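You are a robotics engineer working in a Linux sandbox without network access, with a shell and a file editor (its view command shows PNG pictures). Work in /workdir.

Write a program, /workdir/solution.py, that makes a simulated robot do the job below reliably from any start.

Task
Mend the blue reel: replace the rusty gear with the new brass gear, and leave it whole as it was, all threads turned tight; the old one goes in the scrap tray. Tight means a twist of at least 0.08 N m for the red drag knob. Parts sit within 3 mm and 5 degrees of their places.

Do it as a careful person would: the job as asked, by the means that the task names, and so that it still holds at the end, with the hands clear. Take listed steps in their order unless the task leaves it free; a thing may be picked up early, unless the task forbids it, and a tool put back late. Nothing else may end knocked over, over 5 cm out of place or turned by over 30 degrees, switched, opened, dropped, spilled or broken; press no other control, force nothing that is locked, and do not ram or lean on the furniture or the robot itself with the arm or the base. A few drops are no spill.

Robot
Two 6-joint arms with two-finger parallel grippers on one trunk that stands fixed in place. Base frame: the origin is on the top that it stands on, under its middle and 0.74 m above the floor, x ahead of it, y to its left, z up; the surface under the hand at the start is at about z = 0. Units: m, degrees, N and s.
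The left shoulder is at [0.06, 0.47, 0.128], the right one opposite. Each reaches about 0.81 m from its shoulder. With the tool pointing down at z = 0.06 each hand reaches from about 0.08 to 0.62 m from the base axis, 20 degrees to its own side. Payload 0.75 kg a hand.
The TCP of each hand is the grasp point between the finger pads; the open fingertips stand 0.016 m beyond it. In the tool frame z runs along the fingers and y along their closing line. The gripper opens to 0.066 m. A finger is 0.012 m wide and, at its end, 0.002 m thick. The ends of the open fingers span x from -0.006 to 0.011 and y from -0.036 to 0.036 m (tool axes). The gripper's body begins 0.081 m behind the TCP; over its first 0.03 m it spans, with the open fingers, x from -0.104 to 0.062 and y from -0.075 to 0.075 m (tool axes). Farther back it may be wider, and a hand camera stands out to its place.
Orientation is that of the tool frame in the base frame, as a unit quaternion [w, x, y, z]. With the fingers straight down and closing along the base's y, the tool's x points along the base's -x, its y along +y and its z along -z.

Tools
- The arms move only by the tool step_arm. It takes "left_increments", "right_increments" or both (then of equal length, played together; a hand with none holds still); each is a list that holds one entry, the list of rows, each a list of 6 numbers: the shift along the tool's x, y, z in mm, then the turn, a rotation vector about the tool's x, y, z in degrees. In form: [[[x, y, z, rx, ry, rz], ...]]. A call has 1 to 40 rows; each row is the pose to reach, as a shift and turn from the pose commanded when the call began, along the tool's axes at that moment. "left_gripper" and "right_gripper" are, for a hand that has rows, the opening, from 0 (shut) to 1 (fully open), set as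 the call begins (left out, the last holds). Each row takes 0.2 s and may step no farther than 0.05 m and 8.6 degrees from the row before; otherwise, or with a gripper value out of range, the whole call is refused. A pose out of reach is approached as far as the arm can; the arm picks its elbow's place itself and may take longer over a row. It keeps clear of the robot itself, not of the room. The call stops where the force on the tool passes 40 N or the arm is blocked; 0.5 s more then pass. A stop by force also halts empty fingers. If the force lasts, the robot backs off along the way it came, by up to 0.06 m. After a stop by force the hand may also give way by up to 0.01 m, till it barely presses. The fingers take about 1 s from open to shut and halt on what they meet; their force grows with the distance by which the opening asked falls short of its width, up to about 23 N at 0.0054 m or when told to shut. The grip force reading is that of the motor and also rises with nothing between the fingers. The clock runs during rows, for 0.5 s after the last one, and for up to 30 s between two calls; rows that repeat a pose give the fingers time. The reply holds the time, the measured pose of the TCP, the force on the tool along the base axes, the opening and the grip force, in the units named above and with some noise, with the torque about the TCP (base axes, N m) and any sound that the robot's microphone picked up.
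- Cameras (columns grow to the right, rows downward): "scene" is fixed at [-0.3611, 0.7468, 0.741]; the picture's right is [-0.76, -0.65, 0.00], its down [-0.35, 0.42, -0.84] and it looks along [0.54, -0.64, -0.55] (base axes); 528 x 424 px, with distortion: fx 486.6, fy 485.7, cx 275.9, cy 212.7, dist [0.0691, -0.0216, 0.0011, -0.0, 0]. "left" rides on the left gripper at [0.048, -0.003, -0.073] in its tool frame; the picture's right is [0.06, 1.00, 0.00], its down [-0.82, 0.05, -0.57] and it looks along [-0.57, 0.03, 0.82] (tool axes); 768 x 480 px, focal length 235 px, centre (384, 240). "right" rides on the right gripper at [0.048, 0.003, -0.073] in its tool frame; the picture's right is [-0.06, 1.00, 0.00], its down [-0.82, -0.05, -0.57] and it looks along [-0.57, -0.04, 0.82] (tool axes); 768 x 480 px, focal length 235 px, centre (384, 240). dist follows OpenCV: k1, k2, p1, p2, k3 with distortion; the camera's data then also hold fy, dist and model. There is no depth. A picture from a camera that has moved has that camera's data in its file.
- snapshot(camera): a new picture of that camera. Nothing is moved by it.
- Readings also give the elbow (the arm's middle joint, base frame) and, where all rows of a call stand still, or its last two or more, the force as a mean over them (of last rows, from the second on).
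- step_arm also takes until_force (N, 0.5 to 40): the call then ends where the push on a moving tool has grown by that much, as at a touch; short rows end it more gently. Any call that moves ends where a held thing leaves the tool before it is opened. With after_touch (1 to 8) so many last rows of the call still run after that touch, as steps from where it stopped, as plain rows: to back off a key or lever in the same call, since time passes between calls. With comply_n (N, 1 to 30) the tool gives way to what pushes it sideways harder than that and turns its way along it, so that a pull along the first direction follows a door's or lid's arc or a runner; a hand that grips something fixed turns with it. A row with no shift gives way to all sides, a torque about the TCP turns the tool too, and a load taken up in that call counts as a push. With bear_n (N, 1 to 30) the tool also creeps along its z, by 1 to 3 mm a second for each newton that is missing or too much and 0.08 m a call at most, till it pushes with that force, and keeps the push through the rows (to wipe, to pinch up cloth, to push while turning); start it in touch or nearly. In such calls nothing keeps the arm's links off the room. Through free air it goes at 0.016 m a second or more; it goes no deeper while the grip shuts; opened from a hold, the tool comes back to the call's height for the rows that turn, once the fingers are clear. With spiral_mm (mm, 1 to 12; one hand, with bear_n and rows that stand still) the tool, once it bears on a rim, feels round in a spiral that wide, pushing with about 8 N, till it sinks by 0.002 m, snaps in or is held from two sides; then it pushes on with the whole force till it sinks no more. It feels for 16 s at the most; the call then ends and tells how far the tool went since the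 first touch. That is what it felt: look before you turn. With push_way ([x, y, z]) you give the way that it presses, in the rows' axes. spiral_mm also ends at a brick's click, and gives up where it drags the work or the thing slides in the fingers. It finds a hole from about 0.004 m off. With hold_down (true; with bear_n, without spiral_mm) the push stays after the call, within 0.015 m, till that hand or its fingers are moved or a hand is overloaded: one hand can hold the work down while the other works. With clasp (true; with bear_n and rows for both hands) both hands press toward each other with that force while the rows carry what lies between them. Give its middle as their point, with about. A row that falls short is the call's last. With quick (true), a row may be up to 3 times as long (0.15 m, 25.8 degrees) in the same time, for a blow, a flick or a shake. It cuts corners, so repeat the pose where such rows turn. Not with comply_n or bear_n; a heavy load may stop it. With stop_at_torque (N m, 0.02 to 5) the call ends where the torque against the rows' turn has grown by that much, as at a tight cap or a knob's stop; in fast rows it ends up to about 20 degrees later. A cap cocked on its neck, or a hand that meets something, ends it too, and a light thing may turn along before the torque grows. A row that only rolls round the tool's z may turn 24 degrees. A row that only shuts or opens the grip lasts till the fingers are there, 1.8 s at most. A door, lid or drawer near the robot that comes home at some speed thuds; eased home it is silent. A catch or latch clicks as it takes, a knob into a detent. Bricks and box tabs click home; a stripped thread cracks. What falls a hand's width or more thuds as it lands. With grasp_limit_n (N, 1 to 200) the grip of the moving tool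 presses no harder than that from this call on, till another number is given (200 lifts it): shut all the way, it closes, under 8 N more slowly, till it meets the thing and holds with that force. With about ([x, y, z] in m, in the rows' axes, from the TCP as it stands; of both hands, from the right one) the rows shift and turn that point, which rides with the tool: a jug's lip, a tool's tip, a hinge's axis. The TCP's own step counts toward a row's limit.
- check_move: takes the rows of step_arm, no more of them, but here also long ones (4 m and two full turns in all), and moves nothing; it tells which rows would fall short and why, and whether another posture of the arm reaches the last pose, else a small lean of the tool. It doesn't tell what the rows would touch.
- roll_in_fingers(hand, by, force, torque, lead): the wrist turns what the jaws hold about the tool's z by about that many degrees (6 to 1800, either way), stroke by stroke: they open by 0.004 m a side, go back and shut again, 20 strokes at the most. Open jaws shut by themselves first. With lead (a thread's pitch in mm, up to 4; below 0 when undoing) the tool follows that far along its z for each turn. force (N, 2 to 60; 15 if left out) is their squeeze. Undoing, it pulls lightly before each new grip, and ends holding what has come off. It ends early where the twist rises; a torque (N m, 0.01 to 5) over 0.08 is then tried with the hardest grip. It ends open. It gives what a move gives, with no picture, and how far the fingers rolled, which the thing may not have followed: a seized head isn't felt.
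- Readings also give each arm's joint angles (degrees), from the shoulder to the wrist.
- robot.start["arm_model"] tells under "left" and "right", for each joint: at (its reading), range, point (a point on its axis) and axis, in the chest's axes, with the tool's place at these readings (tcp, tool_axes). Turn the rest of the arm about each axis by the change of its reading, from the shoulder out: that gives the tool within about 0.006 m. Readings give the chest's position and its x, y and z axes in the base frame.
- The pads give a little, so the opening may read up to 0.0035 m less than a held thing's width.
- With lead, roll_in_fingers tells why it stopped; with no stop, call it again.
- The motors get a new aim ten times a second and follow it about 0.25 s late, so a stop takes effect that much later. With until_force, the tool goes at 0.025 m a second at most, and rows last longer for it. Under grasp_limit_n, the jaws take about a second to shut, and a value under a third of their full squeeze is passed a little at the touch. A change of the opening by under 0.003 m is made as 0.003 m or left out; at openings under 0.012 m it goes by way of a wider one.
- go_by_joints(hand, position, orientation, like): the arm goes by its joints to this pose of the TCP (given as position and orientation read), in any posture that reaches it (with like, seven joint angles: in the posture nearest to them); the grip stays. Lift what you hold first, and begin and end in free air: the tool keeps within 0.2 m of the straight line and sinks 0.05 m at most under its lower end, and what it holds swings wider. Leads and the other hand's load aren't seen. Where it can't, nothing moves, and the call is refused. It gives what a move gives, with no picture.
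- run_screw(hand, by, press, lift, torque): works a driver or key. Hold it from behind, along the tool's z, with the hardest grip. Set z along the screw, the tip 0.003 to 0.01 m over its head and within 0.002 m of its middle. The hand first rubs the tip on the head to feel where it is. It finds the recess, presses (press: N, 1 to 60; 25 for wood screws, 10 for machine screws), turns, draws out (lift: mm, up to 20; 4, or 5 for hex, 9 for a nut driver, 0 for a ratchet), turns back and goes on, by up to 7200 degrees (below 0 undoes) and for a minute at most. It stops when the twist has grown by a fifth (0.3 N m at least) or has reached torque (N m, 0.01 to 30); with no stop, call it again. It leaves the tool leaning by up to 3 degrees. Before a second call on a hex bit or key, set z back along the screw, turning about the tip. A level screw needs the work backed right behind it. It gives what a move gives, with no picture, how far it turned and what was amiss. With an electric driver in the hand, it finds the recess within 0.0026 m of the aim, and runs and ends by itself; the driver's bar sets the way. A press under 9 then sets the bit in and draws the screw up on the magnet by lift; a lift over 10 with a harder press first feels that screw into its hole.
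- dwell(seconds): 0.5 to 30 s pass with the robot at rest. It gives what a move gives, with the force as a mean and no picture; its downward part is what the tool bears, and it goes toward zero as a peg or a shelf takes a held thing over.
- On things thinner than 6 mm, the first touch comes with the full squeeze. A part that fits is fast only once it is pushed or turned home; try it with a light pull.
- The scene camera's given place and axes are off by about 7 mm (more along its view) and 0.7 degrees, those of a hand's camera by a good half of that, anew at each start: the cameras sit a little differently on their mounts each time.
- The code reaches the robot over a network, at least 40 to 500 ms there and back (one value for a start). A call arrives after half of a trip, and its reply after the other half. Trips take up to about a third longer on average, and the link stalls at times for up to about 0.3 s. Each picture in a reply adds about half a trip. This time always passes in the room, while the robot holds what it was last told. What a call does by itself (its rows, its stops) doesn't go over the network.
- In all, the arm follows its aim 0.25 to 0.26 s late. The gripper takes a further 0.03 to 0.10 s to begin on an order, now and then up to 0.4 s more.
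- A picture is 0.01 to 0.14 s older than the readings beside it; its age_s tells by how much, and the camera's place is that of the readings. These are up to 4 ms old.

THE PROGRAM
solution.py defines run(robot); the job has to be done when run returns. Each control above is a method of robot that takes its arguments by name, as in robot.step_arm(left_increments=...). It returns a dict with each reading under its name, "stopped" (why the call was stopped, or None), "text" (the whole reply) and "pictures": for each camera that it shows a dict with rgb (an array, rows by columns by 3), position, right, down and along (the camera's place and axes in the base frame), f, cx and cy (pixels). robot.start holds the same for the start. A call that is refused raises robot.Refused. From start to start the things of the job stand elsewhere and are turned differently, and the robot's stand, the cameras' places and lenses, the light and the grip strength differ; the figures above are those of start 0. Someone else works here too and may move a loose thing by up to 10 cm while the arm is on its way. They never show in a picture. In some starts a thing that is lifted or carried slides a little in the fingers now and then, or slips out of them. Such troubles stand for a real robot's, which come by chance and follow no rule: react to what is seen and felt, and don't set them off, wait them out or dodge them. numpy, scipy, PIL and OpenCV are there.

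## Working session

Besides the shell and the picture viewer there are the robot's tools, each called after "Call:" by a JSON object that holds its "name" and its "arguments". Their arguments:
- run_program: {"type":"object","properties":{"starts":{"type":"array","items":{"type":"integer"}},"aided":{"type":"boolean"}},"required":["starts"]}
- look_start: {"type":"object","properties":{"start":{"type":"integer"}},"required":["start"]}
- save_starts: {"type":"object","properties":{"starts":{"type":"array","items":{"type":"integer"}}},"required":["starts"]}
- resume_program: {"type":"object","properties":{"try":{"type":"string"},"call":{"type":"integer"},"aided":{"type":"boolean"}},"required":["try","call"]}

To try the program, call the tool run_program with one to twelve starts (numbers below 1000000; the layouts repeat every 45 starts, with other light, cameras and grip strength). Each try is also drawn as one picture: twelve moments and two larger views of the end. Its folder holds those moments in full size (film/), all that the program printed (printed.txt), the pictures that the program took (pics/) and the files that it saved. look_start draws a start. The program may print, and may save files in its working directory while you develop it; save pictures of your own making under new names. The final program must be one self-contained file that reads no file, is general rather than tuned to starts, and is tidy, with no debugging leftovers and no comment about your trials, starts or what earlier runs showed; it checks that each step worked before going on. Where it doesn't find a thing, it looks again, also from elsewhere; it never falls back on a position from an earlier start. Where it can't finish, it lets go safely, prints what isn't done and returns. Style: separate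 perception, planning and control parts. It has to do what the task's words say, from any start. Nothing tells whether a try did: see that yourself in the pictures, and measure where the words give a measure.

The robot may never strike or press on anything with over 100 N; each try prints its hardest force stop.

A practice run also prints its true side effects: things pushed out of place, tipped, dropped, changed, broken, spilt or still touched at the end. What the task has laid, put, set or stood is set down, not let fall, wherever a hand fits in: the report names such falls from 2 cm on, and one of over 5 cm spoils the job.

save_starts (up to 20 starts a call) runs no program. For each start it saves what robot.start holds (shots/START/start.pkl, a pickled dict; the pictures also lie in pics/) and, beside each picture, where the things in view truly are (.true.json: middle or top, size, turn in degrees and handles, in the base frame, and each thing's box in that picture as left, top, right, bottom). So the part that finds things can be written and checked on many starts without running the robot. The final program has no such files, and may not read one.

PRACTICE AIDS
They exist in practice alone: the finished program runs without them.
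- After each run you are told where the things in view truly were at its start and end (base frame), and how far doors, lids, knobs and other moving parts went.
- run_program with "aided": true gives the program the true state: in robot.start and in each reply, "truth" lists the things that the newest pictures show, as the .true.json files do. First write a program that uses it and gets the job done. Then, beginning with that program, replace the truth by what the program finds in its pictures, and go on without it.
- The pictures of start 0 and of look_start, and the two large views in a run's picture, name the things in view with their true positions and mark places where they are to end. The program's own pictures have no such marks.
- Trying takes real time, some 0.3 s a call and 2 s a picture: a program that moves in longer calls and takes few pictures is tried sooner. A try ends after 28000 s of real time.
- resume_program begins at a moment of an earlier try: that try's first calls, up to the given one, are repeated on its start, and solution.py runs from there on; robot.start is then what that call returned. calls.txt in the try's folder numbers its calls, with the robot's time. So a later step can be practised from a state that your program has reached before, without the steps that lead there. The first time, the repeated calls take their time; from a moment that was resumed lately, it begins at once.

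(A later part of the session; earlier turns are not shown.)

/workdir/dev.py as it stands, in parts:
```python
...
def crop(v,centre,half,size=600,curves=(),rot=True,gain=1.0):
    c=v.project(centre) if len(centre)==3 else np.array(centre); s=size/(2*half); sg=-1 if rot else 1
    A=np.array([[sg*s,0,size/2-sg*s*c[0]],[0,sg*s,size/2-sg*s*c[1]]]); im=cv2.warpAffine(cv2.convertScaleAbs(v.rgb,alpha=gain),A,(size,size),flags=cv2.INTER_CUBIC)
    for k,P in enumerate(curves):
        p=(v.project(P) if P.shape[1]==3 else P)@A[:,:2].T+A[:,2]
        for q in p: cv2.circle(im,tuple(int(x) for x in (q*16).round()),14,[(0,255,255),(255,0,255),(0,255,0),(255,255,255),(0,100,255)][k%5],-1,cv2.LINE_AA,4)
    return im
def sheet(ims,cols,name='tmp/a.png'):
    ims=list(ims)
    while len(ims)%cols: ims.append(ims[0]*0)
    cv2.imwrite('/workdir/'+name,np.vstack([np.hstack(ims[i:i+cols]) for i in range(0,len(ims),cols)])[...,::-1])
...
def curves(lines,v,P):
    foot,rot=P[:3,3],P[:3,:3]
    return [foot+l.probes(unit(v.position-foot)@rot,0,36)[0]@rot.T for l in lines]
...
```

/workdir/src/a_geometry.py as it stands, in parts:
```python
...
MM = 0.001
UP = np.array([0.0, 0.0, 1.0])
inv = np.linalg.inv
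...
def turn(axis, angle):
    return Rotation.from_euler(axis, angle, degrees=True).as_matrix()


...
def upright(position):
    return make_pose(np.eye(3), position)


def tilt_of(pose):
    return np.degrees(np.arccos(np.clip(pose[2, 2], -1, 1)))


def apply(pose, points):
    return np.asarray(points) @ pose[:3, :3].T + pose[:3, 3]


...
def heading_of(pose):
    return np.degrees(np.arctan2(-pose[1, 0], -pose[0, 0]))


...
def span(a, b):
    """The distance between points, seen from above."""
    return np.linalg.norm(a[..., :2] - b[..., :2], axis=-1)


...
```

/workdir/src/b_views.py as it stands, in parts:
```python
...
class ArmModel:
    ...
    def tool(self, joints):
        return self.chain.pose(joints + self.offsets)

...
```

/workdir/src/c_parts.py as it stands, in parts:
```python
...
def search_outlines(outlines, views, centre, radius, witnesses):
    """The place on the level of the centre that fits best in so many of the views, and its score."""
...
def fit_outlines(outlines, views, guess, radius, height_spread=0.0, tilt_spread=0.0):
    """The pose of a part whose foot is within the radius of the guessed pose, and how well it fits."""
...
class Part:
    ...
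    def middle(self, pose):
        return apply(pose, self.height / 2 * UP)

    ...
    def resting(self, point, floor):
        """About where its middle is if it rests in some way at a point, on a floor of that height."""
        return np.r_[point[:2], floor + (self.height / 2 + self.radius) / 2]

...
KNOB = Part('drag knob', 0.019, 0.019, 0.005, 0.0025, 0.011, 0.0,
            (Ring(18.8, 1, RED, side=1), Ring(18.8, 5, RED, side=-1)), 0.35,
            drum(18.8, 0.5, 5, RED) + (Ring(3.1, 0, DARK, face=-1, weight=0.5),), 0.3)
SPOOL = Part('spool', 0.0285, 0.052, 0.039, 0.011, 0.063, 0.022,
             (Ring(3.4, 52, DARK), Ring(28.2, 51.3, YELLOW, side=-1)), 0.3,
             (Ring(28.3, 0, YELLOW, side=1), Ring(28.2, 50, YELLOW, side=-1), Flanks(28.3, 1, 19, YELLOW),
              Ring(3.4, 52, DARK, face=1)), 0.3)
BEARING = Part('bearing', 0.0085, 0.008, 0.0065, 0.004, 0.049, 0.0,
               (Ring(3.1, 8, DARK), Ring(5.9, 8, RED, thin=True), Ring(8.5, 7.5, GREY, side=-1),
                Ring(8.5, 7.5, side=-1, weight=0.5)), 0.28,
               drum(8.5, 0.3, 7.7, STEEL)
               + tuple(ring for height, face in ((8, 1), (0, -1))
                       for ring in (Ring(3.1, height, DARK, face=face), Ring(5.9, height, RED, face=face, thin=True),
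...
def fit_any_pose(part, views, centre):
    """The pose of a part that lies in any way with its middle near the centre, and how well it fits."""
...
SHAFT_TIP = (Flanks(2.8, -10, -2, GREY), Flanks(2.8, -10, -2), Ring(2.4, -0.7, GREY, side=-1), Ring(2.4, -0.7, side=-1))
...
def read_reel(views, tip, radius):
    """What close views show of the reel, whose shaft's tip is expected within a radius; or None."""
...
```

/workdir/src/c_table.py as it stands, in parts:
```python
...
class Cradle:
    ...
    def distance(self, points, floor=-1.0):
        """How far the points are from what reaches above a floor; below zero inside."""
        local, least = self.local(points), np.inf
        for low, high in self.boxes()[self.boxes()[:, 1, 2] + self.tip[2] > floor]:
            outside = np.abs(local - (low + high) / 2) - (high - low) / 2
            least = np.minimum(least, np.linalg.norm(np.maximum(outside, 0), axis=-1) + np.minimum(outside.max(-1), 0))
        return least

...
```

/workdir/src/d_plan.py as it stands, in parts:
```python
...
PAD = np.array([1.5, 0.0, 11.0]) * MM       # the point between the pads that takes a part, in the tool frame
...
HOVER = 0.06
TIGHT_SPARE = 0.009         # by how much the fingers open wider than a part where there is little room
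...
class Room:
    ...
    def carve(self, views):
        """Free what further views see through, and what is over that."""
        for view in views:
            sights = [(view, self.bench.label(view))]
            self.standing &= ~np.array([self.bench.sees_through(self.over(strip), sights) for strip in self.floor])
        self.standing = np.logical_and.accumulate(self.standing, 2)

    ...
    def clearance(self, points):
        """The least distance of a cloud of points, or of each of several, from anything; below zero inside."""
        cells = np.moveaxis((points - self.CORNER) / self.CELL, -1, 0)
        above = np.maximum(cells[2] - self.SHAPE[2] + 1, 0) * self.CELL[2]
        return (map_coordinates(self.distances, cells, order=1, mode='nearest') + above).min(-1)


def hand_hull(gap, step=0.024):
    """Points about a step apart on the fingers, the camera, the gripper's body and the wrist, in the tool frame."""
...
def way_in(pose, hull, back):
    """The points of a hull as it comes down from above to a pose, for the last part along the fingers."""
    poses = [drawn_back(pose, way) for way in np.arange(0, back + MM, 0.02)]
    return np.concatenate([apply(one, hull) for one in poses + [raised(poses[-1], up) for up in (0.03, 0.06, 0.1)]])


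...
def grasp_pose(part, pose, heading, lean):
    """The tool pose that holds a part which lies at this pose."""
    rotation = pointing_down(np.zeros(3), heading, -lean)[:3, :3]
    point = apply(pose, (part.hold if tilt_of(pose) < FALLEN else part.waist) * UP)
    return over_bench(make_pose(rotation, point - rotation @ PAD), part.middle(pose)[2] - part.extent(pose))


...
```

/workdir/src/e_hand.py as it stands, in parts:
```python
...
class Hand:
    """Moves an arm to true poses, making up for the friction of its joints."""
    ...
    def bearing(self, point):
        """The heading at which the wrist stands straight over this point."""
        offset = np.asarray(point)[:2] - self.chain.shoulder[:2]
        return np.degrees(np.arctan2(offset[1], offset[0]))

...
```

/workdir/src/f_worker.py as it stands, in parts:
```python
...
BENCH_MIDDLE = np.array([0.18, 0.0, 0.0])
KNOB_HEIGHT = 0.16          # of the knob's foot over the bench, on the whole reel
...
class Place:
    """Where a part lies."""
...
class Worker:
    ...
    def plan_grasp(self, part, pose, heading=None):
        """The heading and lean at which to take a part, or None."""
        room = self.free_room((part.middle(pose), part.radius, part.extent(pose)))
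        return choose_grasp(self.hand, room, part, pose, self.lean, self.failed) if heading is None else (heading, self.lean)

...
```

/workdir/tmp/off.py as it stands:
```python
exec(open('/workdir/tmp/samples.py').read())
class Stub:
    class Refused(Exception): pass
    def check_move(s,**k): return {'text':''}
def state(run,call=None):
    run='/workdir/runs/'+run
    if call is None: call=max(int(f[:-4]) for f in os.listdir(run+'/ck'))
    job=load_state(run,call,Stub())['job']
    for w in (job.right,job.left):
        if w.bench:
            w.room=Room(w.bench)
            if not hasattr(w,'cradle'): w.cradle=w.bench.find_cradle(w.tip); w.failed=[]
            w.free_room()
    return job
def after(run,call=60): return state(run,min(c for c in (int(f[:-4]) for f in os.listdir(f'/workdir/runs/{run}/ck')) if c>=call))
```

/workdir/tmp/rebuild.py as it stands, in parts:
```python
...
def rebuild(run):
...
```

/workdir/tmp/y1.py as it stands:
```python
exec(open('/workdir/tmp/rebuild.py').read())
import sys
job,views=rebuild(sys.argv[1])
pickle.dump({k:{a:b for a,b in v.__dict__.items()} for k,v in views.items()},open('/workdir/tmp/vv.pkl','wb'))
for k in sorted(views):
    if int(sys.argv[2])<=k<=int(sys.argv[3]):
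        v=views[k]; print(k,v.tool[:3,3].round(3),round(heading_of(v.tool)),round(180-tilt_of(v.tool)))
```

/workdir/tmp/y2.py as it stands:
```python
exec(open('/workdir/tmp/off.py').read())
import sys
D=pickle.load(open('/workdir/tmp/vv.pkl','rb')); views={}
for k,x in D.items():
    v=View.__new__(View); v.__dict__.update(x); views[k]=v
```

View /workdir/tmp/a.png

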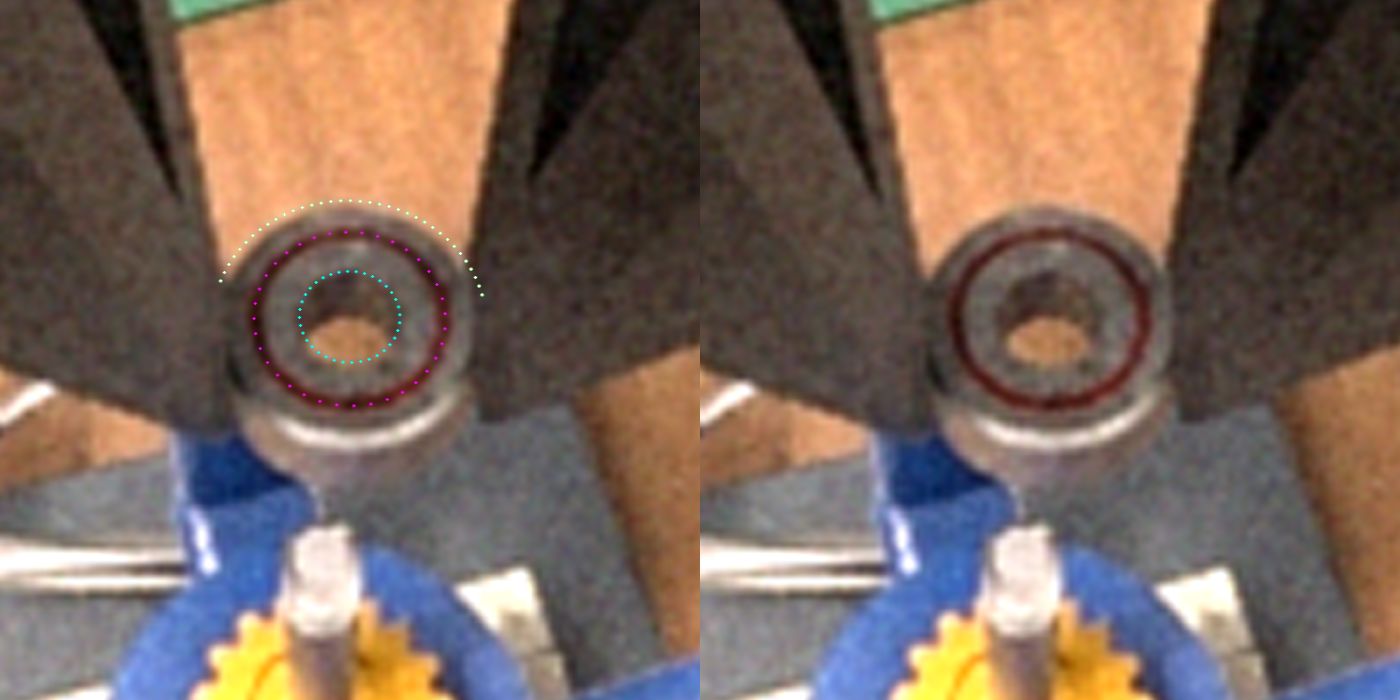

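```bash
cd /workdir; cat > tmp/y3.py <<'E'
exec(open('/workdir/tmp/y2.py').read())
R=[views[k] for k in sorted(views) if views[k].id<40]
k=search_outlines(KNOB.outlines,R[:7],BENCH_MIDDLE+KNOB_HEIGHT*UP,.25,3)[0]
tip=fit_outlines(KNOB.outlines,R[7:11],upright(k),0.012,0.004)[0][:3,3]+KNOB.seat*UP
print('tip',tip)
ids=[k for k in sorted(views) if k>66 and span(views[k].tool[:3,3],tip)<0.01 and abs(views[k].tool[2,3]-0.212)<0.004 and tilt_of(views[k].tool)>175]
print(ids)
for ks in ((204,206,208),(232,234,236),(278,280,282),(319,321,323)):
    V=[views[k] for k in ks]
    r=read_reel(V,tip,0.008); p,s=fit_outlines(SHAFT_TIP,V,upright(r.axis),3*MM)
    print(ks,r.count,r.tip,r.axis,'tipfit',p[:3,3],round(s,3)); tip=r.tip
v=views[303]; print(v.tool[:3,3], heading_of(v.tool))
for dz in (-3,0,3):
    g=upright(np.r_[apply(v.tool,PAD)-BEARING.hold*UP+dz*MM*UP])
    p,s=fit_outlines(BEARING.outlines,[v],g,0.007); print('g',g[:3,3],p[:3,3],s, apply(inv(v.tool),p[:3,3]))
V=[views[k] for k in (289,291,293)]
p,s=fit_outlines(BEARING.outlines,V,upright([.047,-.18,0.001]),0.012,0.003); print('bench',p[:3,3],s)
E
python3 tmp/y3.py
```

```text
tip [ 0.1556 -0.054   0.1765]
[71, 73, 76, 124, 126, 128, 148, 150, 153, 171, 173, 175, 191, 193, 196, 204, 206, 208, 232, 234, 236, 278, 280, 282, 303, 319, 321, 323, 362, 512, 514, 516, 539, 738, 740, 742, 765]
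(204, 206, 208) 1 [ 0.155  -0.0544  0.1765] [ 0.1554 -0.0536  0.1765] tipfit [ 0.155  -0.0544  0.1765] 0.259
(232, 234, 236) 0 [ 0.155  -0.0545  0.1765] [ 0.1556 -0.054   0.1765] tipfit [ 0.155  -0.0545  0.1765] 0.245
(278, 280, 282) 1 [ 0.1566 -0.048   0.1765] [ 0.1558 -0.0541  0.1765] tipfit [ 0.1566 -0.048   0.1765] 0.258
(319, 321, 323) 1 [ 0.1555 -0.0541  0.1765] [ 0.1559 -0.0535  0.1765] tipfit [ 0.1555 -0.0541  0.1765] 0.27
[ 0.1592 -0.0465  0.2133] 77.00778782761643
g [ 0.1589 -0.048   0.1929] [ 0.1588 -0.0479  0.1929] 0.3061170436105833 [0.0014 0.0001 0.0205]
g [ 0.1589 -0.048   0.1959] [ 0.1583 -0.0493  0.1959] 0.2880131968529887 [0.0029 0.0003 0.0175]
g [ 0.1589 -0.048   0.1989] [ 0.1577 -0.0507  0.1989] 0.22606716931798945 [0.0044 0.0005 0.0145]
bench [ 0.049  -0.1808  0.0041] 0.5225113461602059
```

```bash
cd /workdir; cp tmp/vv.pkl tmp/vv117.pkl; awk 'NR>=170 && NR<=400 {printf "%s:%s:%s ", $1,$2,substr($4,1,5)}' runs/033_start116/calls.txt | fold -w 220; echo; python3 tmp/y1.py 033_start116 190 400; cp tmp/vv.pkl tmp/vv116.pkl
```

```text
170:363.4:step_ 171:363.5:snaps 172:365.2:step_ 173:365.3:snaps 174:366.6:step_ 175:366.7:snaps 176:369.3:step_ 177:371.6:step_ 178:373.8:step_ 179:375.0:step_ 180:378.2:step_ 181:378.7:check 182:382.7:step_ 183:384.3:dw
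ell 184:385.4:step_ 185:386.2:go_by 186:391.1:step_ 187:391.2:snaps 188:392.9:step_ 189:393.0:snaps 190:394.2:step_ 191:394.4:snaps 192:395.7:check 193:395.8:check 194:396.0:check 195:396.1:check 196:403.1:step_ 197:403.
1:snaps 198:411.3:step_ 199:411.4:snaps 200:419.6:step_ 201:419.7:snaps 202:426.2:step_ 203:426.3:snaps 204:445.0:step_ 205:447.2:step_ 206:448.0:go_by 207:448.1:snaps 208:450.8:step_ 209:451.6:go_by 210:451.8:snaps 211:
454.5:step_ 212:454.6:snaps 213:457.7:step_ 214:457.8:snaps 215:461.4:step_ 216:461.5:snaps 217:463.5:step_ 218:463.6:snaps 219:469.5:step_ 220:469.6:snaps 221:472.1:step_ 222:472.2:snaps 223:477.5:step_ 224:477.6:snaps 
225:483.0:step_ 226:483.1:snaps 227:487.9:step_ 228:488.0:snaps 229:490.2:check 230:490.4:check 231:490.5:check 232:490.6:check 233:495.0:step_ 234:495.1:snaps 235:503.8:step_ 236:506.7:step_ 237:506.8:snaps 238:515.3:st
ep_ 239:515.4:snaps 240:524.2:step_ 241:526.2:step_ 242:526.3:snaps 243:535.9:check 244:544.8:step_ 245:547.4:step_ 246:547.5:snaps 247:556.2:step_ 248:557.3:step_ 249:557.4:snaps 250:565.2:step_ 251:565.4:snaps 252:567.
0:step_ 253:567.1:snaps 254:568.4:step_ 255:568.5:snaps 256:569.8:check 257:578.5:step_ 258:580.5:step_ 259:582.1:step_ 260:583.4:step_ 261:584.6:step_ 262:585.9:step_ 263:587.1:step_ 264:588.6:step_ 265:589.3:check 266:
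589.4:check 267:598.1:step_ 268:604.1:step_ 269:605.4:step_ 270:606.6:step_ 271:607.9:step_ 272:609.4:step_ 273:610.4:step_ 274:612.3:step_ 275:613.7:step_ 276:614.2:check 277:614.3:check 278:614.5:check 279:614.6:check 
280:622.3:step_ 281:622.5:snaps 282:630.8:step_ 283:630.9:snaps 284:639.7:step_ 285:643.7:step_ 286:643.8:snaps 287:652.6:step_ 288:659.2:step_ 289:659.3:snaps 290:669.3:check 291:678.0:step_ 292:681.8:step_ 293:681.9:sn
aps 294:683.6:step_ 295:683.8:snaps 296:685.2:step_ 297:685.3:snaps 298:686.7:check 299:694.5:step_ 300:696.6:step_ 301:697.8:step_ 302:699.0:step_ 303:700.2:step_ 304:701.4:step_ 305:702.9:step_ 306:703.3:check 307:711.
0:step_ 308:712.2:step_ 309:713.4:step_ 310:714.6:step_ 311:716.0:step_ 312:717.1:step_ 313:718.9:step_ 314:720.3:step_ 315:722.0:step_ 316:722.1:snaps 317:730.3:step_ 318:730.4:snaps 319:739.1:step_ 320:740.1:step_ 321:
740.2:snaps 322:748.0:step_ 323:748.1:snaps 324:749.8:step_ 325:750.0:snaps 326:751.2:step_ 327:751.3:snaps 328:756.4:step_ 329:761.1:step_ 330:761.2:snaps 331:762.9:step_ 332:763.0:snaps 333:764.2:step_ 334:764.4:snaps 
335:765.8:check 336:765.9:check 337:766.1:check 338:766.2:check 339:766.3:check 340:766.4:check 341:766.5:check 342:766.7:check 343:766.8:check 344:771.8:step_ 345:771.9:snaps 346:773.6:step_ 347:773.7:snaps 348:775.2:st
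ep_ 349:775.3:snaps 350:776.8:step_ 351:778.6:step_ 352:780.0:step_ 353:781.4:step_ 354:782.6:step_ 355:783.9:step_ 356:785.3:step_ 357:790.5:step_ 358:791.4:go_by 359:791.5:snaps 360:793.0:step_ 361:794.6:step_ 362:796.
3:step_ 363:797.9:step_ 364:800.7:step_ 365:801.8:step_ 366:803.2:step_ 367:805.2:step_ 368:809.9:step_ 369:814.7:step_ 370:814.9:snaps 371:816.6:step_ 372:816.7:snaps 373:818.0:step_ 374:818.1:snaps 375:819.2:check 376:
819.4:check 377:819.5:check 378:819.6:check 379:819.8:check 380:828.5:step_ 381:828.6:snaps 382:830.0:step_ 383:830.2:snaps 384:831.6:step_ 385:831.8:snaps 386:833.0:step_ 387:834.7:step_ 388:835.9:step_ 389:837.1:step_ 
390:838.4:step_ 391:839.6:step_ 392:841.0:step_ 393:848.0:step_ 394:848.1:snaps 395:849.5:step_ 396:851.2:step_ 397:852.8:step_ 398:854.6:step_ 399:856.4:step_ 400:858.3:step_ 
191 [ 0.148 -0.046  0.206] 124 0
193 [ 0.147 -0.048  0.205] 34 0
196 [ 0.147 -0.048  0.206] 78 0
198 [ 0.104 -0.248  0.22 ] 159 0
201 [ 0.104 -0.25   0.222] -1 0
204 [ 0.151 -0.048  0.206] 123 0
206 [ 0.151 -0.048  0.206] 34 0
208 [ 0.151 -0.048  0.206] 78 0
221 [ 0.149 -0.046  0.206] 123 0
223 [ 0.149 -0.047  0.206] 34 0
225 [ 0.149 -0.047  0.206] 78 0
232 [ 0.08  -0.242  0.065] -12 0
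234 [ 0.104 -0.275  0.065] 78 0
236 [ 0.136 -0.254  0.065] 167 0
239 [ 0.11  -0.224  0.067] -130 20
243 [ 0.293 -0.499  0.287] -7 4
247 [ 0.204 -0.358  0.287] 40 21
249 [ 0.123 -0.299  0.281] 14 16
251 [ 0.215 -0.218  0.29 ] 59 22
253 [ 0.274 -0.276  0.298] 118 8
255 [ 0.262 -0.146  0.313] 131 14
257 [ 0.112 -0.184  0.271] 21 8
259 [ 0.146 -0.045  0.234] 3 0
262 [ 0.143 -0.077  0.221] 79 20
264 [ 0.148 -0.045  0.233] 153 8
266 [ 0.15  -0.046  0.21 ] 78 1
272 [ 0.07  -0.148  0.065] 55 0
276 [ 0.087 -0.14   0.062] -156 20
278 [ 0.099 -0.165  0.054] 117 20
281 [ 0.045 -0.134  0.051] -11 28
286 [ 0.107 -0.248  0.22 ] 158 0
289 [ 0.108 -0.247  0.221] -2 0
292 [ 0.148 -0.046  0.208] 123 0
294 [ 0.148 -0.047  0.207] 34 0
296 [ 0.149 -0.047  0.206] 79 0
323 [ 0.308 -0.529  0.065] 52 0
326 [ 0.302 -0.487  0.065] -38 0
329 [ 0.347 -0.523  0.064] 142 0
332 [ 0.34  -0.506  0.062] -98 20
337 [ 0.147 -0.046  0.207] 124 0
339 [ 0.147 -0.047  0.206] 34 0
341 [ 0.147 -0.047  0.206] 79 0
361 [ 0.108 -0.244  0.085] 38 0
363 [ 0.105 -0.246  0.221] 159 0
366 [ 0.106 -0.247  0.22 ] -2 0
368 [ 0.151 -0.047  0.207] 123 0
371 [ 0.15  -0.047  0.206] 34 0
373 [ 0.151 -0.047  0.206] 78 0
376 [ 0.157 -0.041  0.213] -32 22
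378 [ 0.155 -0.041  0.211] -126 22
380 [ 0.156 -0.041  0.212] -79 22
391 [0.234 0.226 0.101] -62 22
393 [0.16  0.189 0.1  ] -62 22
395 [0.197 0.209 0.085] -62 22
```

View /workdir/runs/033_start116/film.png

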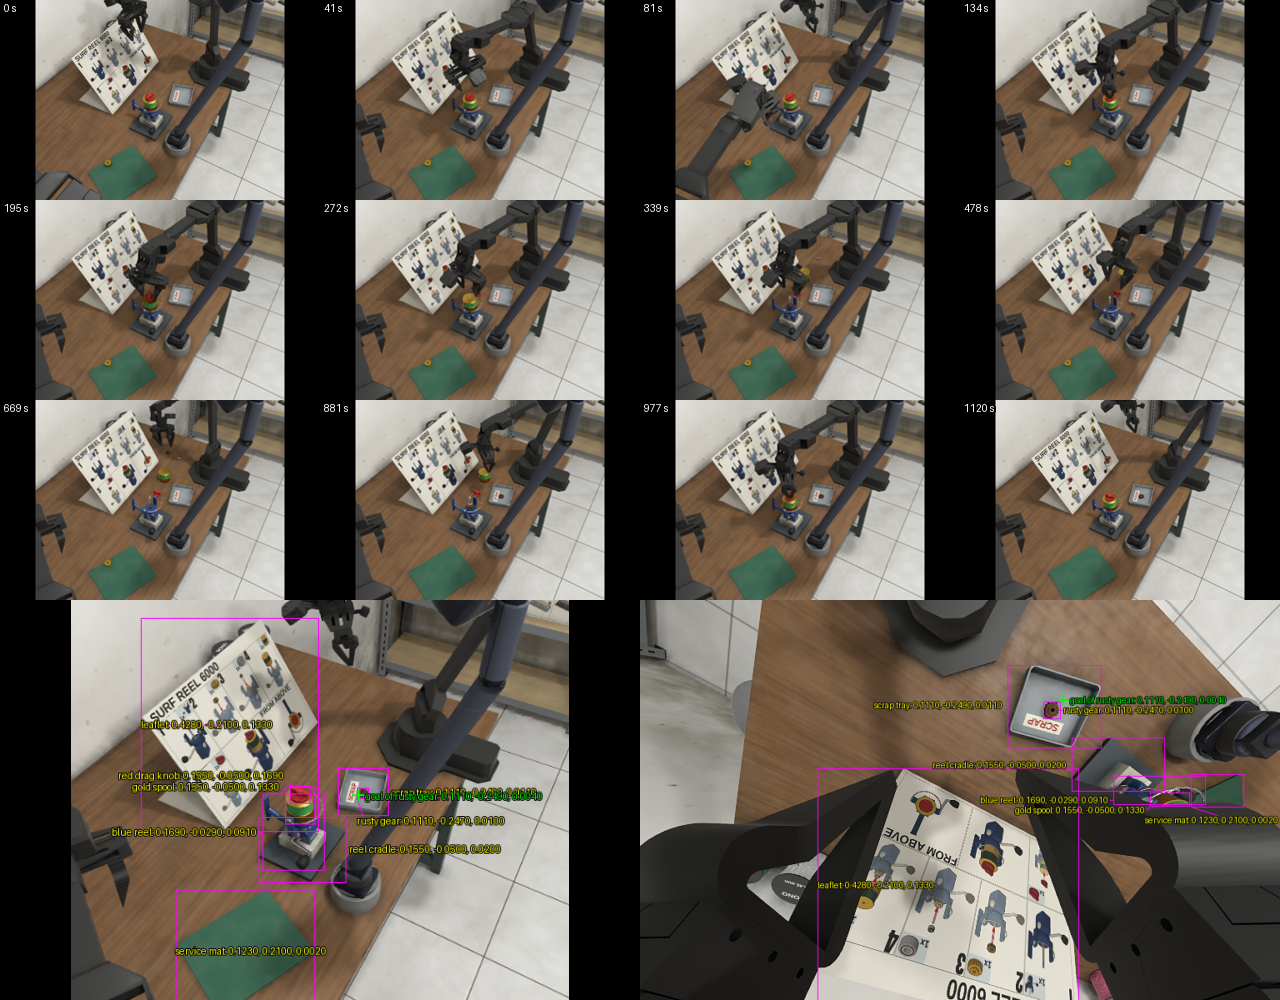

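```bash
cd /workdir; cat > solution.py <<'E'
def run(robot):
    s=robot.start
    print([l for l in s.get('text').split('\n') if l.startswith(('right_pos','right_finger_gap','sound','stop')) or 'thud' in l])
    r=robot.snapshot(camera='right'); print([t for t in r.get('truth') or [] if 'rusty' in t['name']])
    r=robot.snapshot(camera='scene'); print([t for t in r.get('truth') or [] if 'rusty' in t['name']])
E
```

```text
(no output)
```

Call:
{"name": "resume_program", "arguments": {"try": "033_start116", "call": 186, "aided": true}}

```text
start 116: the program ran to its end; ended at 391 s after 2 calls; force stops 0; side effects: surf worn was dropped, not set down; picture: runs/039_start116/film.png
truly, at the start (base frame, m): brass gear middle [0.195, 0.203, 0.01], turned -117.0 degrees; gold spool middle [0.155, -0.05, 0.133], turned -90.0 degrees; red drag knob middle [0.155, -0.05, 0.169], turned -90.0 degrees; surf scrap top [0.111, -0.249, 0.004], turned -73.0 degrees; leaflet middle [0.428, -0.21, 0.133], turned -89.0 degrees; blue reel middle [0.169, -0.029, 0.091], turned -90.0 degrees; reel cradle middle [0.155, -0.05, 0.02], turned -90.0 degrees; scrap tray middle [0.111, -0.249, 0.011], turned -73.0 degrees
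truly, at the end (base frame, m): brass gear middle [0.195, 0.203, 0.01], turned -117.0 degrees; spool bearing middle [0.253, -0.496, 0.004], turned 177.0 degrees; gold spool middle [0.242, -0.319, 0.026], turned -123.0 degrees; red drag knob middle [0.221, -0.21, 0.01], turned 4.0 degrees; rusty gear middle [0.092, -0.13, 0.013], turned 95.0 degrees; surf scrap top [0.111, -0.249, 0.004], turned -73.0 degrees; blue reel middle [0.169, -0.029, 0.091], turned -89.0 degrees; reel cradle middle [0.155, -0.05, 0.02], turned -90.0 degrees; scrap tray middle [0.111, -0.249, 0.011], turned -73.0 degrees; leaflet middle [0.428, -0.21, 0.133], turned -89.0 degrees; service mat middle [0.123, 0.21, 0.002], turned -114.0 degrees
['right_position: [0.1559, -0.0457, 0.206]', 'right_finger_gap: 0.0659']
[{'name': 'rusty gear', 'centre': [0.092, -0.13, 0.013], 'size': [0.024, 0.024, 0.011], 'yaw': 95.0, 'tilt': 56, 'foot_top_z': [-0.002, 0.028]}]
[{'name': 'rusty gear', 'centre': [0.092, -0.13, 0.013], 'size': [0.024, 0.024, 0.011], 'yaw': 95.0, 'tilt': 56, 'foot_top_z': [-0.002, 0.028]}]
```

Call:
{"name": "resume_program", "arguments": {"try": "033_start116", "call": 275, "aided": true}}

```text
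start 116: the program ran to its end; ended at 614 s after 2 calls; force stops 0; side effects: none; picture: runs/040_start116/film.png
truly, at the start (base frame, m): brass gear middle [0.195, 0.203, 0.01], turned -117.0 degrees; gold spool middle [0.155, -0.05, 0.133], turned -90.0 degrees; red drag knob middle [0.155, -0.05, 0.169], turned -90.0 degrees; surf scrap top [0.111, -0.249, 0.004], turned -73.0 degrees; leaflet middle [0.428, -0.21, 0.133], turned -89.0 degrees; blue reel middle [0.169, -0.029, 0.091], turned -90.0 degrees; reel cradle middle [0.155, -0.05, 0.02], turned -90.0 degrees; scrap tray middle [0.111, -0.249, 0.011], turned -73.0 degrees
truly, at the end (base frame, m): brass gear middle [0.195, 0.203, 0.01], turned -117.0 degrees; spool bearing middle [0.253, -0.496, 0.004], turned 177.0 degrees; gold spool middle [0.242, -0.319, 0.026], turned -123.0 degrees; red drag knob middle [0.221, -0.21, 0.01], turned 4.0 degrees; rusty gear middle [0.329, -0.51, 0.006], turned -179.0 degrees; surf scrap top [0.111, -0.249, 0.004], turned -73.0 degrees; leaflet middle [0.428, -0.21, 0.133], turned -89.0 degrees; service mat middle [0.123, 0.21, 0.002], turned -114.0 degrees; scrap tray middle [0.111, -0.249, 0.011], turned -73.0 degrees; white bulk line middle [0.68, -0.505, 0.038], turned -85.0 degrees; green bulk line middle [0.67, -0.62, 0.038], turned -110.0 degrees
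['right_position: [0.3265, -0.5051, 0.0479]', 'right_finger_gap: 0.0354']
[{'name': 'rusty gear', 'centre': [0.329, -0.51, 0.006], 'size': [0.024, 0.024, 0.011], 'yaw': -179.0, 'tilt': 0, 'foot_top_z': [0.0, 0.011]}]
[{'name': 'rusty gear', 'centre': [0.329, -0.51, 0.006], 'size': [0.024, 0.024, 0.011], 'yaw': -179.0, 'tilt': 0, 'foot_top_z': [0.0, 0.011]}]
```

Call:
{"name": "resume_program", "arguments": {"try": "033_start116", "call": 312, "aided": true}}

```text
start 116: the program ran to its end; ended at 717 s after 2 calls; force stops 0; side effects: surf worn is still touched; surf worn was dropped, not set down; picture: runs/041_start116/film.png
truly, at the start (base frame, m): brass gear middle [0.195, 0.203, 0.01], turned -117.0 degrees; gold spool middle [0.155, -0.05, 0.133], turned -90.0 degrees; red drag knob middle [0.155, -0.05, 0.169], turned -90.0 degrees; surf scrap top [0.111, -0.249, 0.004], turned -73.0 degrees; leaflet middle [0.428, -0.21, 0.133], turned -89.0 degrees; blue reel middle [0.169, -0.029, 0.091], turned -90.0 degrees; reel cradle middle [0.155, -0.05, 0.02], turned -90.0 degrees; scrap tray middle [0.111, -0.249, 0.011], turned -73.0 degrees
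truly, at the end (base frame, m): brass gear middle [0.195, 0.203, 0.01], turned -117.0 degrees; gold spool middle [0.242, -0.319, 0.026], turned -123.0 degrees; red drag knob middle [0.221, -0.21, 0.01], turned 4.0 degrees; rusty gear middle [0.108, -0.251, 0.012], turned -123.0 degrees; surf scrap top [0.111, -0.249, 0.004], turned -73.0 degrees; scrap tray middle [0.111, -0.249, 0.011], turned -73.0 degrees; reel cradle middle [0.155, -0.05, 0.02], turned -90.0 degrees; blue reel middle [0.169, -0.029, 0.091], turned -89.0 degrees; leaflet middle [0.428, -0.21, 0.133], turned -89.0 degrees; service mat middle [0.123, 0.21, 0.002], turned -114.0 degrees
['right_position: [0.1117, -0.2454, 0.0223]', 'right_finger_gap: 0.0227']
[{'name': 'rusty gear', 'centre': [0.108, -0.251, 0.012], 'size': [0.024, 0.024, 0.011], 'yaw': -123.0, 'tilt': 0, 'foot_top_z': [0.006, 0.017]}]
[{'name': 'rusty gear', 'centre': [0.108, -0.251, 0.012], 'size': [0.024, 0.024, 0.011], 'yaw': -123.0, 'tilt': 0, 'foot_top_z': [0.006, 0.017]}]
```

Call:
{"name": "resume_program", "arguments": {"try": "033_start116", "call": 315, "aided": true}}

```text
start 116: the program ran to its end; ended at 722 s after 2 calls; force stops 0; side effects: surf worn was dropped, not set down; picture: runs/042_start116/film.png
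truly, at the start (base frame, m): brass gear middle [0.195, 0.203, 0.01], turned -117.0 degrees; gold spool middle [0.155, -0.05, 0.133], turned -90.0 degrees; red drag knob middle [0.155, -0.05, 0.169], turned -90.0 degrees; surf scrap top [0.111, -0.249, 0.004], turned -73.0 degrees; leaflet middle [0.428, -0.21, 0.133], turned -89.0 degrees; blue reel middle [0.169, -0.029, 0.091], turned -90.0 degrees; reel cradle middle [0.155, -0.05, 0.02], turned -90.0 degrees; scrap tray middle [0.111, -0.249, 0.011], turned -73.0 degrees
truly, at the end (base frame, m): brass gear middle [0.195, 0.203, 0.01], turned -117.0 degrees; gold spool middle [0.242, -0.319, 0.026], turned -123.0 degrees; red drag knob middle [0.221, -0.21, 0.01], turned 4.0 degrees; rusty gear middle [0.108, -0.251, 0.01], turned -124.0 degrees; surf scrap top [0.111, -0.249, 0.004], turned -73.0 degrees; scrap tray middle [0.111, -0.249, 0.011], turned -73.0 degrees; blue reel middle [0.169, -0.029, 0.091], turned -89.0 degrees; reel cradle middle [0.155, -0.05, 0.02], turned -90.0 degrees; leaflet middle [0.428, -0.21, 0.133], turned -89.0 degrees; service mat middle [0.123, 0.21, 0.002], turned -114.0 degrees
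['right_position: [0.1135, -0.2426, 0.0849]', 'right_finger_gap: 0.0658']
[{'name': 'rusty gear', 'centre': [0.108, -0.251, 0.01], 'size': [0.024, 0.024, 0.011], 'yaw': -124.0, 'tilt': 0, 'foot_top_z': [0.004, 0.015]}]
[{'name': 'rusty gear', 'centre': [0.108, -0.251, 0.01], 'size': [0.024, 0.024, 0.011], 'yaw': -124.0, 'tilt': 0, 'foot_top_z': [0.004, 0.015]}]
```

```bash
cd /workdir; cp old/solution_033.py solution.py; awk 'NR>=145 && NR<=260 {printf "%s:%s:%s ", $1,$2,substr($4,1,5)}' runs/033_start120/calls.txt | fold -w 220; echo; python3 tmp/y1.py 033_start120 165 330; cp tmp/vv.pkl tmp/vv120.pkl
```

```text
145:352.3:step_ 146:352.7:snaps 147:355.3:step_ 148:357.7:step_ 149:359.2:step_ 150:362.3:step_ 151:363.1:check 152:371.1:step_ 153:373.3:step_ 154:375.2:dwell 155:377.9:step_ 156:379.0:go_by 157:383.7:step_ 158:384.1:sn
aps 159:386.3:step_ 160:386.6:snaps 161:388.4:step_ 162:388.7:snaps 163:390.4:check 164:390.8:check 165:391.2:check 166:391.7:check 167:399.8:step_ 168:400.1:snaps 169:409.3:step_ 170:413.6:step_ 171:414.0:snaps 172:422.
6:step_ 173:423.0:snaps 174:432.1:step_ 175:435.2:step_ 176:435.5:snaps 177:459.9:step_ 178:463.4:step_ 179:463.8:snaps 180:466.9:step_ 181:467.2:snaps 182:470.5:step_ 183:470.9:snaps 184:474.4:step_ 185:474.8:snaps 186:
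478.7:step_ 187:479.1:snaps 188:481.5:step_ 189:481.9:snaps 190:488.3:step_ 191:488.7:snaps 192:491.6:step_ 193:492.0:snaps 194:497.7:step_ 195:498.1:snaps 196:503.8:step_ 197:504.3:snaps 198:509.6:step_ 199:509.9:snaps 
200:512.6:check 201:513.0:check 202:513.5:check 203:514.0:check 204:518.5:step_ 205:518.8:snaps 206:528.0:step_ 207:529.9:step_ 208:530.2:snaps 209:539.4:step_ 210:547.6:step_ 211:548.0:snaps 212:555.9:step_ 213:556.4:sn
aps 214:571.9:check 215:572.5:check 216:573.0:check 217:573.5:check 218:574.1:check 219:574.7:check 220:575.2:check 221:575.6:check 222:576.2:check 223:583.5:step_ 224:583.9:snaps 225:593.2:step_ 226:596.7:step_ 227:597.
0:snaps 228:606.3:step_ 229:607.5:step_ 230:608.0:snaps 231:615.9:step_ 232:616.3:snaps 233:635.4:check 234:635.9:check 235:636.3:check 236:636.8:check 237:643.5:step_ 238:644.0:snaps 239:653.1:step_ 240:657.2:step_ 241:
657.6:snaps 242:666.9:step_ 243:672.5:step_ 244:672.9:snaps 245:682.1:step_ 246:684.1:step_ 247:684.5:snaps 248:699.1:check 249:699.6:check 250:700.0:check 251:700.5:check 252:705.4:step_ 253:705.9:snaps 254:715.0:step_ 
255:716.3:step_ 256:716.8:snaps 257:726.0:step_ 258:732.8:step_ 259:733.2:snaps 260:742.4:step_ 
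175 [ 0.154 -0.051  0.207] 122 0
178 [ 0.154 -0.051  0.207] 33 0
180 [ 0.154 -0.051  0.208] 77 0
193 [ 0.152 -0.05   0.209] 122 0
195 [ 0.152 -0.05   0.208] 33 0
197 [ 0.152 -0.05   0.208] 77 0
204 [ 0.231 -0.18   0.06 ] -35 0
208 [ 0.273 -0.213  0.06 ] 145 0
210 [ 0.234 -0.218  0.059] 55 0
213 [ 0.263 -0.175  0.06 ] -154 20
218 [ 0.301 -0.509  0.28 ] -10 4
220 [ 0.209 -0.358  0.287] 36 19
222 [ 0.128 -0.298  0.278] 11 14
224 [ 0.22  -0.218  0.292] 56 23
226 [ 0.282 -0.276  0.298] 115 9
228 [ 0.27  -0.147  0.309] 128 14
231 [ 0.118 -0.179  0.269] 18 9
233 [ 0.153 -0.049  0.235] 2 0
235 [ 0.147 -0.079  0.221] 78 20
237 [ 0.155 -0.049  0.235] 153 8
239 [ 0.154 -0.048  0.21 ] 78 0
246 [ 0.18  -0.165  0.058] 71 20
249 [ 0.21  -0.144  0.051] -163 28
253 [ 0.176 -0.128  0.069] -76 28
255 [ 0.138 -0.161  0.076] 10 20
267 [ 0.225 -0.003  0.053] 72 28
270 [0.194 0.018 0.114] -137 20
273 [ 0.237 -0.078  0.091] 104 28
276 [ 0.266 -0.017  0.1  ] -166 20
282 [ 0.294 -0.122  0.081] 146 20
286 [ 0.271 -0.105  0.081] -34 20
289 [ 0.297 -0.054  0.101] -179 28
292 [ 0.279 -0.142  0.071] 56 20
299 [ 0.133 -0.071  0.168] 47 0
302 [ 0.183 -0.043  0.167] -163 0
305 [ 0.144 -0.024  0.167] -73 0
309 [ 0.177 -0.082  0.16 ] 106 20
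315 [ 0.117 -0.173  0.062] -158 20
319 [ 0.069 -0.166  0.062] -35 20
321 [ 0.108 -0.183  0.054] 29 28
324 [ 0.085 -0.142  0.086] -125 20
329 [0.247 0.379 0.273] -29 20
```

```bash
cd /workdir; cat > tmp/y3.py <<'E'
exec(open('/workdir/tmp/rebuild.py').read())
job,views=rebuild('033_start120'); w=job.right
Hand.can_go_to=Hand.can_reach
job.places[KNOB]=Place(upright([.239,-.279,0]),'right'); job.places[SPOOL]=Place(upright([.238,-.375,0]),'right')
V=[views[k] for k in (246,249,253,255)]; w.room.carve(V)
print('tip',w.tip,w.cradle.angle,w.bench.level)
c=np.array([.173,-.134,.008])
pose,score=fit_any_pose(BEARING,V,BEARING.resting(c,w.bench.level)); print(pose,score,tilt_of(pose),BEARING.middle(pose),w.cradle.distance(BEARING.middle(pose)))
print(w.plan_grasp(BEARING,pose))
room=w.room; hull=hand_hull(2*BEARING.radius+TIGHT_SPARE,0.012); b=w.hand.bearing(c)
for spin in np.arange(-160,161,4):
    askew=abs(pose[:3,2]@turn('z',b+spin)[:,1])
    if askew<0.45: print(spin,round(b+spin),round(askew,2),[round(1000*room.clearance(way_in(grasp_pose(BEARING,pose,b+spin,l),hull,HOVER)),1) for l in (-36,-27,-18,0,24,36,48)])
sheet([crop(v,c,60,450,curves(BEARING.all_round,v,pose)) for v in V]+[crop(v,c,200,450) for v in V],4)
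E
python3 tmp/y3.py
```

```text
tip [ 0.1556 -0.0496  0.1718] 356 0.0005773239574598011
[[-0.1143  0.737  -0.6662  0.1755]
 [-0.1188 -0.6759 -0.7274 -0.132 ]
 [-0.9863 -0.004   0.1649  0.0083]
 [ 0.      0.      0.      1.    ]] 0.39438577572194855 80.51010466928999 [ 0.1728 -0.1349  0.0089] 0.0078147725423455
None
-48 23 0.4 [np.float64(-20.9), np.float64(-9.4), np.float64(-9.3), np.float64(-6.9), np.float64(-4.5), np.float64(-5.6), np.float64(-3.7)]
-44 27 0.34 [np.float64(-19.9), np.float64(-9.4), np.float64(-9.3), np.float64(-6.9), np.float64(-5.7), np.float64(-6.2), np.float64(-3.1)]
-40 31 0.27 [np.float64(-18.0), np.float64(-9.4), np.float64(-9.3), np.float64(-6.9), np.float64(-6.3), np.float64(-5.0), np.float64(-3.2)]
-36 35 0.21 [np.float64(-15.9), np.float64(-9.4), np.float64(-9.3), np.float64(-6.9), np.float64(-4.1), np.float64(-3.7), np.float64(-2.3)]
-32 39 0.14 [np.float64(-14.5), np.float64(-9.4), np.float64(-9.3), np.float64(-6.9), np.float64(-4.6), np.float64(-3.7), np.float64(-3.0)]
-28 43 0.07 [np.float64(-12.6), np.float64(-9.4), np.float64(-9.3), np.float64(-7.0), np.float64(-5.2), np.float64(-3.7), np.float64(-3.0)]
-24 47 0.0 [np.float64(-12.3), np.float64(-9.3), np.float64(-8.4), np.float64(-6.9), np.float64(-3.8), np.float64(-3.7), np.float64(-3.0)]
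-20 51 0.07 [np.float64(-13.5), np.float64(-9.3), np.float64(-8.0), np.float64(-6.9), np.float64(-3.8), np.float64(-3.7), np.float64(-3.0)]
-16 55 0.14 [np.float64(-14.8), np.float64(-10.4), np.float64(-7.4), np.float64(-6.9), np.float64(-4.3), np.float64(-3.7), np.float64(-2.1)]
-12 59 0.2 [np.float64(-15.6), np.float64(-13.6), np.float64(-7.9), np.float64(-6.9), np.float64(-3.6), np.float64(-3.5), np.float64(-1.9)]
-8 63 0.27 [np.float64(-15.9), np.float64(-13.8), np.float64(-8.8), np.float64(-6.9), np.float64(-4.0), np.float64(-3.0), np.float64(-1.6)]
-4 67 0.34 [np.float64(-16.0), np.float64(-13.9), np.float64(-9.6), np.float64(-6.9), np.float64(-4.7), np.float64(-2.5), np.float64(-1.2)]
0 71 0.4 [np.float64(-16.0), np.float64(-13.9), np.float64(-9.6), np.float64(-6.9), np.float64(-5.2), np.float64(-2.0), np.float64(-0.7)]
132 203 0.4 [np.float64(-4.5), np.float64(-5.8), np.float64(-6.0), np.float64(-6.9), np.float64(-9.5), np.float64(-7.8), np.float64(-17.6)]
136 207 0.34 [np.float64(-3.2), np.float64(-6.3), np.float64(-6.1), np.float64(-6.9), np.float64(-9.5), np.float64(-9.3), np.float64(-13.2)]
140 211 0.27 [np.float64(-2.6), np.float64(-3.8), np.float64(-5.9), np.float64(-6.9), np.float64(-9.5), np.float64(-9.3), np.float64(-11.4)]
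144 215 0.21 [np.float64(-2.5), np.float64(-5.0), np.float64(-5.6), np.float64(-6.9), np.float64(-9.5), np.float64(-9.3), np.float64(-9.7)]
148 219 0.14 [np.float64(-2.5), np.float64(-5.7), np.float64(-4.7), np.float64(-6.9), np.float64(-9.5), np.float64(-9.3), np.float64(-9.5)]
152 223 0.07 [np.float64(-2.5), np.float64(-3.9), np.float64(-5.4), np.float64(-7.0), np.float64(-9.5), np.float64(-9.3), np.float64(-11.1)]
156 227 0.0 [np.float64(-2.5), np.float64(-3.8), np.float64(-4.3), np.float64(-6.9), np.float64(-8.6), np.float64(-12.4), np.float64(-14.2)]
160 231 0.07 [np.float64(-2.5), np.float64(-3.8), np.float64(-4.1), np.float64(-6.9), np.float64(-9.5), np.float64(-14.8), np.float64(-14.8)]
```

View /workdir/tmp/a.png

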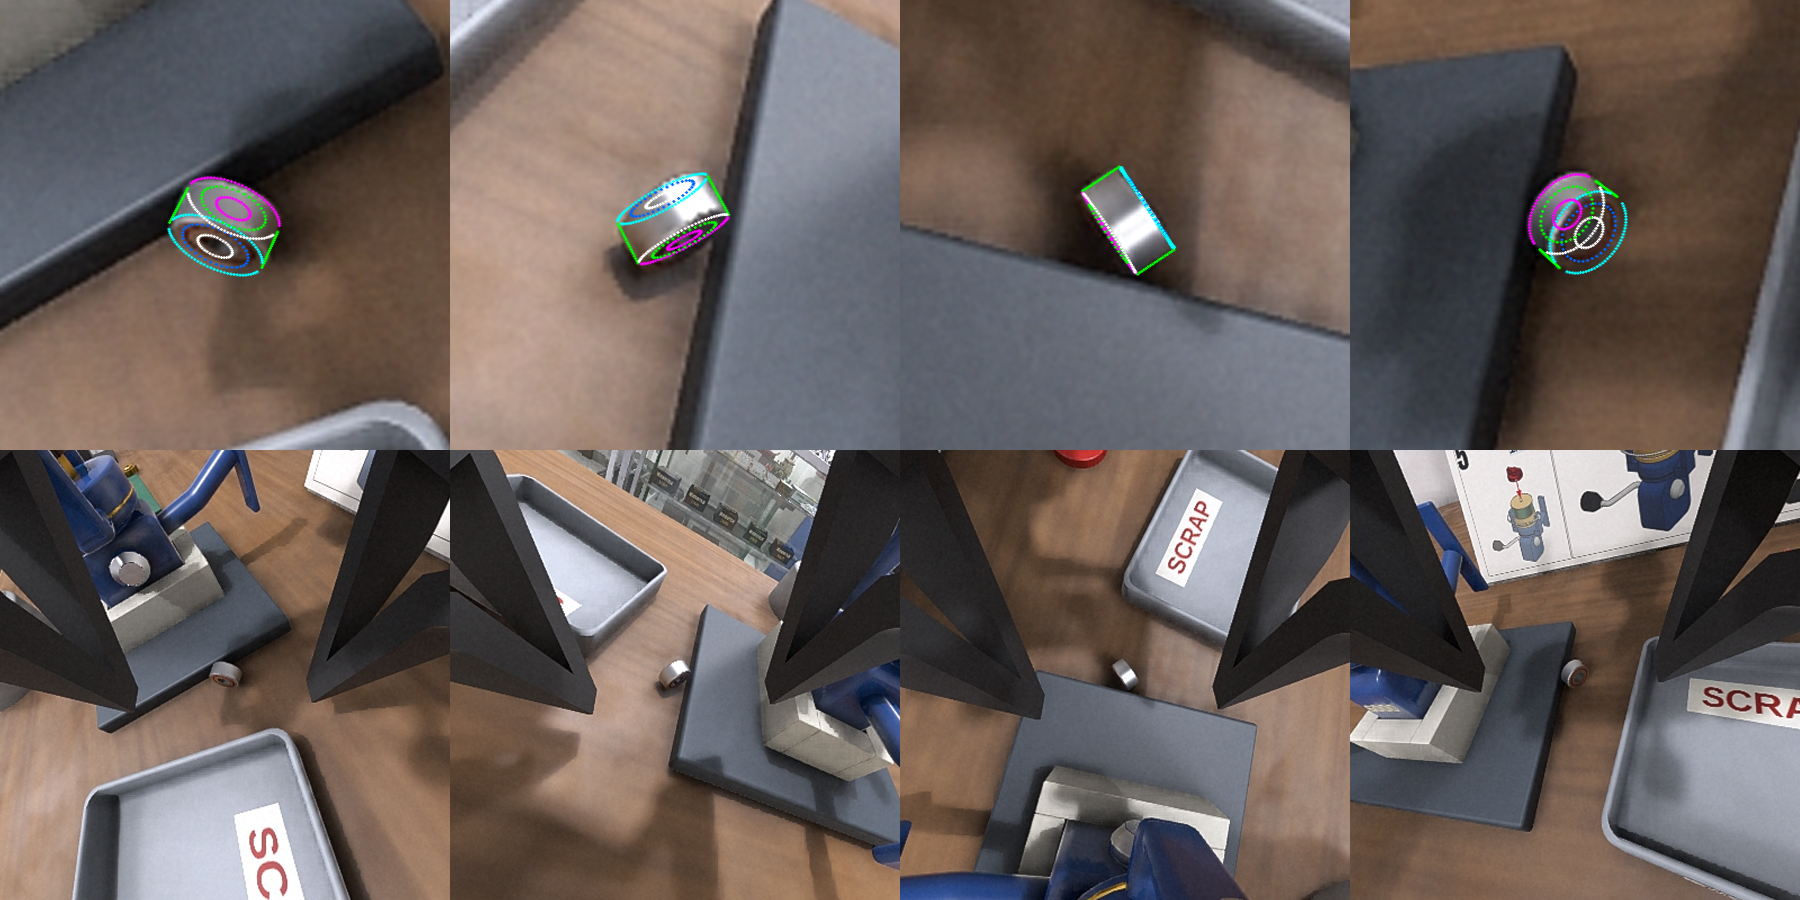

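Call:
{"name": "save_starts", "arguments": {"starts": [90,91,92,93,94,95,96,97,98,99,100,101,114,115,118,119,122,123]}}

```text
shots/90: start.pkl, pics/000_scene.true.json, pics/000_right.true.json, pics/000_left.true.json
shots/91: start.pkl, pics/000_scene.true.json, pics/000_right.true.json, pics/000_left.true.json
shots/92: start.pkl, pics/000_scene.true.json, pics/000_right.true.json, pics/000_left.true.json
shots/93: start.pkl, pics/000_scene.true.json, pics/000_right.true.json, pics/000_left.true.json
shots/94: start.pkl, pics/000_scene.true.json, pics/000_right.true.json, pics/000_left.true.json
shots/95: start.pkl, pics/000_scene.true.json, pics/000_right.true.json, pics/000_left.true.json
shots/96: start.pkl, pics/000_scene.true.json, pics/000_right.true.json, pics/000_left.true.json
shots/97: start.pkl, pics/000_scene.true.json, pics/000_right.true.json, pics/000_left.true.json
shots/98: start.pkl, pics/000_scene.true.json, pics/000_right.true.json, pics/000_left.true.json
shots/99: start.pkl, pics/000_scene.true.json, pics/000_right.true.json, pics/000_left.true.json
shots/100: start.pkl, pics/000_scene.true.json, pics/000_right.true.json, pics/000_left.true.json
shots/101: start.pkl, pics/000_scene.true.json, pics/000_right.true.json, pics/000_left.true.json
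shots/114: start.pkl, pics/000_scene.true.json, pics/000_right.true.json, pics/000_left.true.json
shots/115: start.pkl, pics/000_scene.true.json, pics/000_right.true.json, pics/000_left.true.json
shots/118: start.pkl, pics/000_scene.true.json, pics/000_right.true.json, pics/000_left.true.json
shots/119: start.pkl, pics/000_scene.true.json, pics/000_right.true.json, pics/000_left.true.json
shots/122: start.pkl, pics/000_scene.true.json, pics/000_right.true.json, pics/000_left.true.json
shots/123: start.pkl, pics/000_scene.true.json, pics/000_right.true.json, pics/000_left.true.json
```

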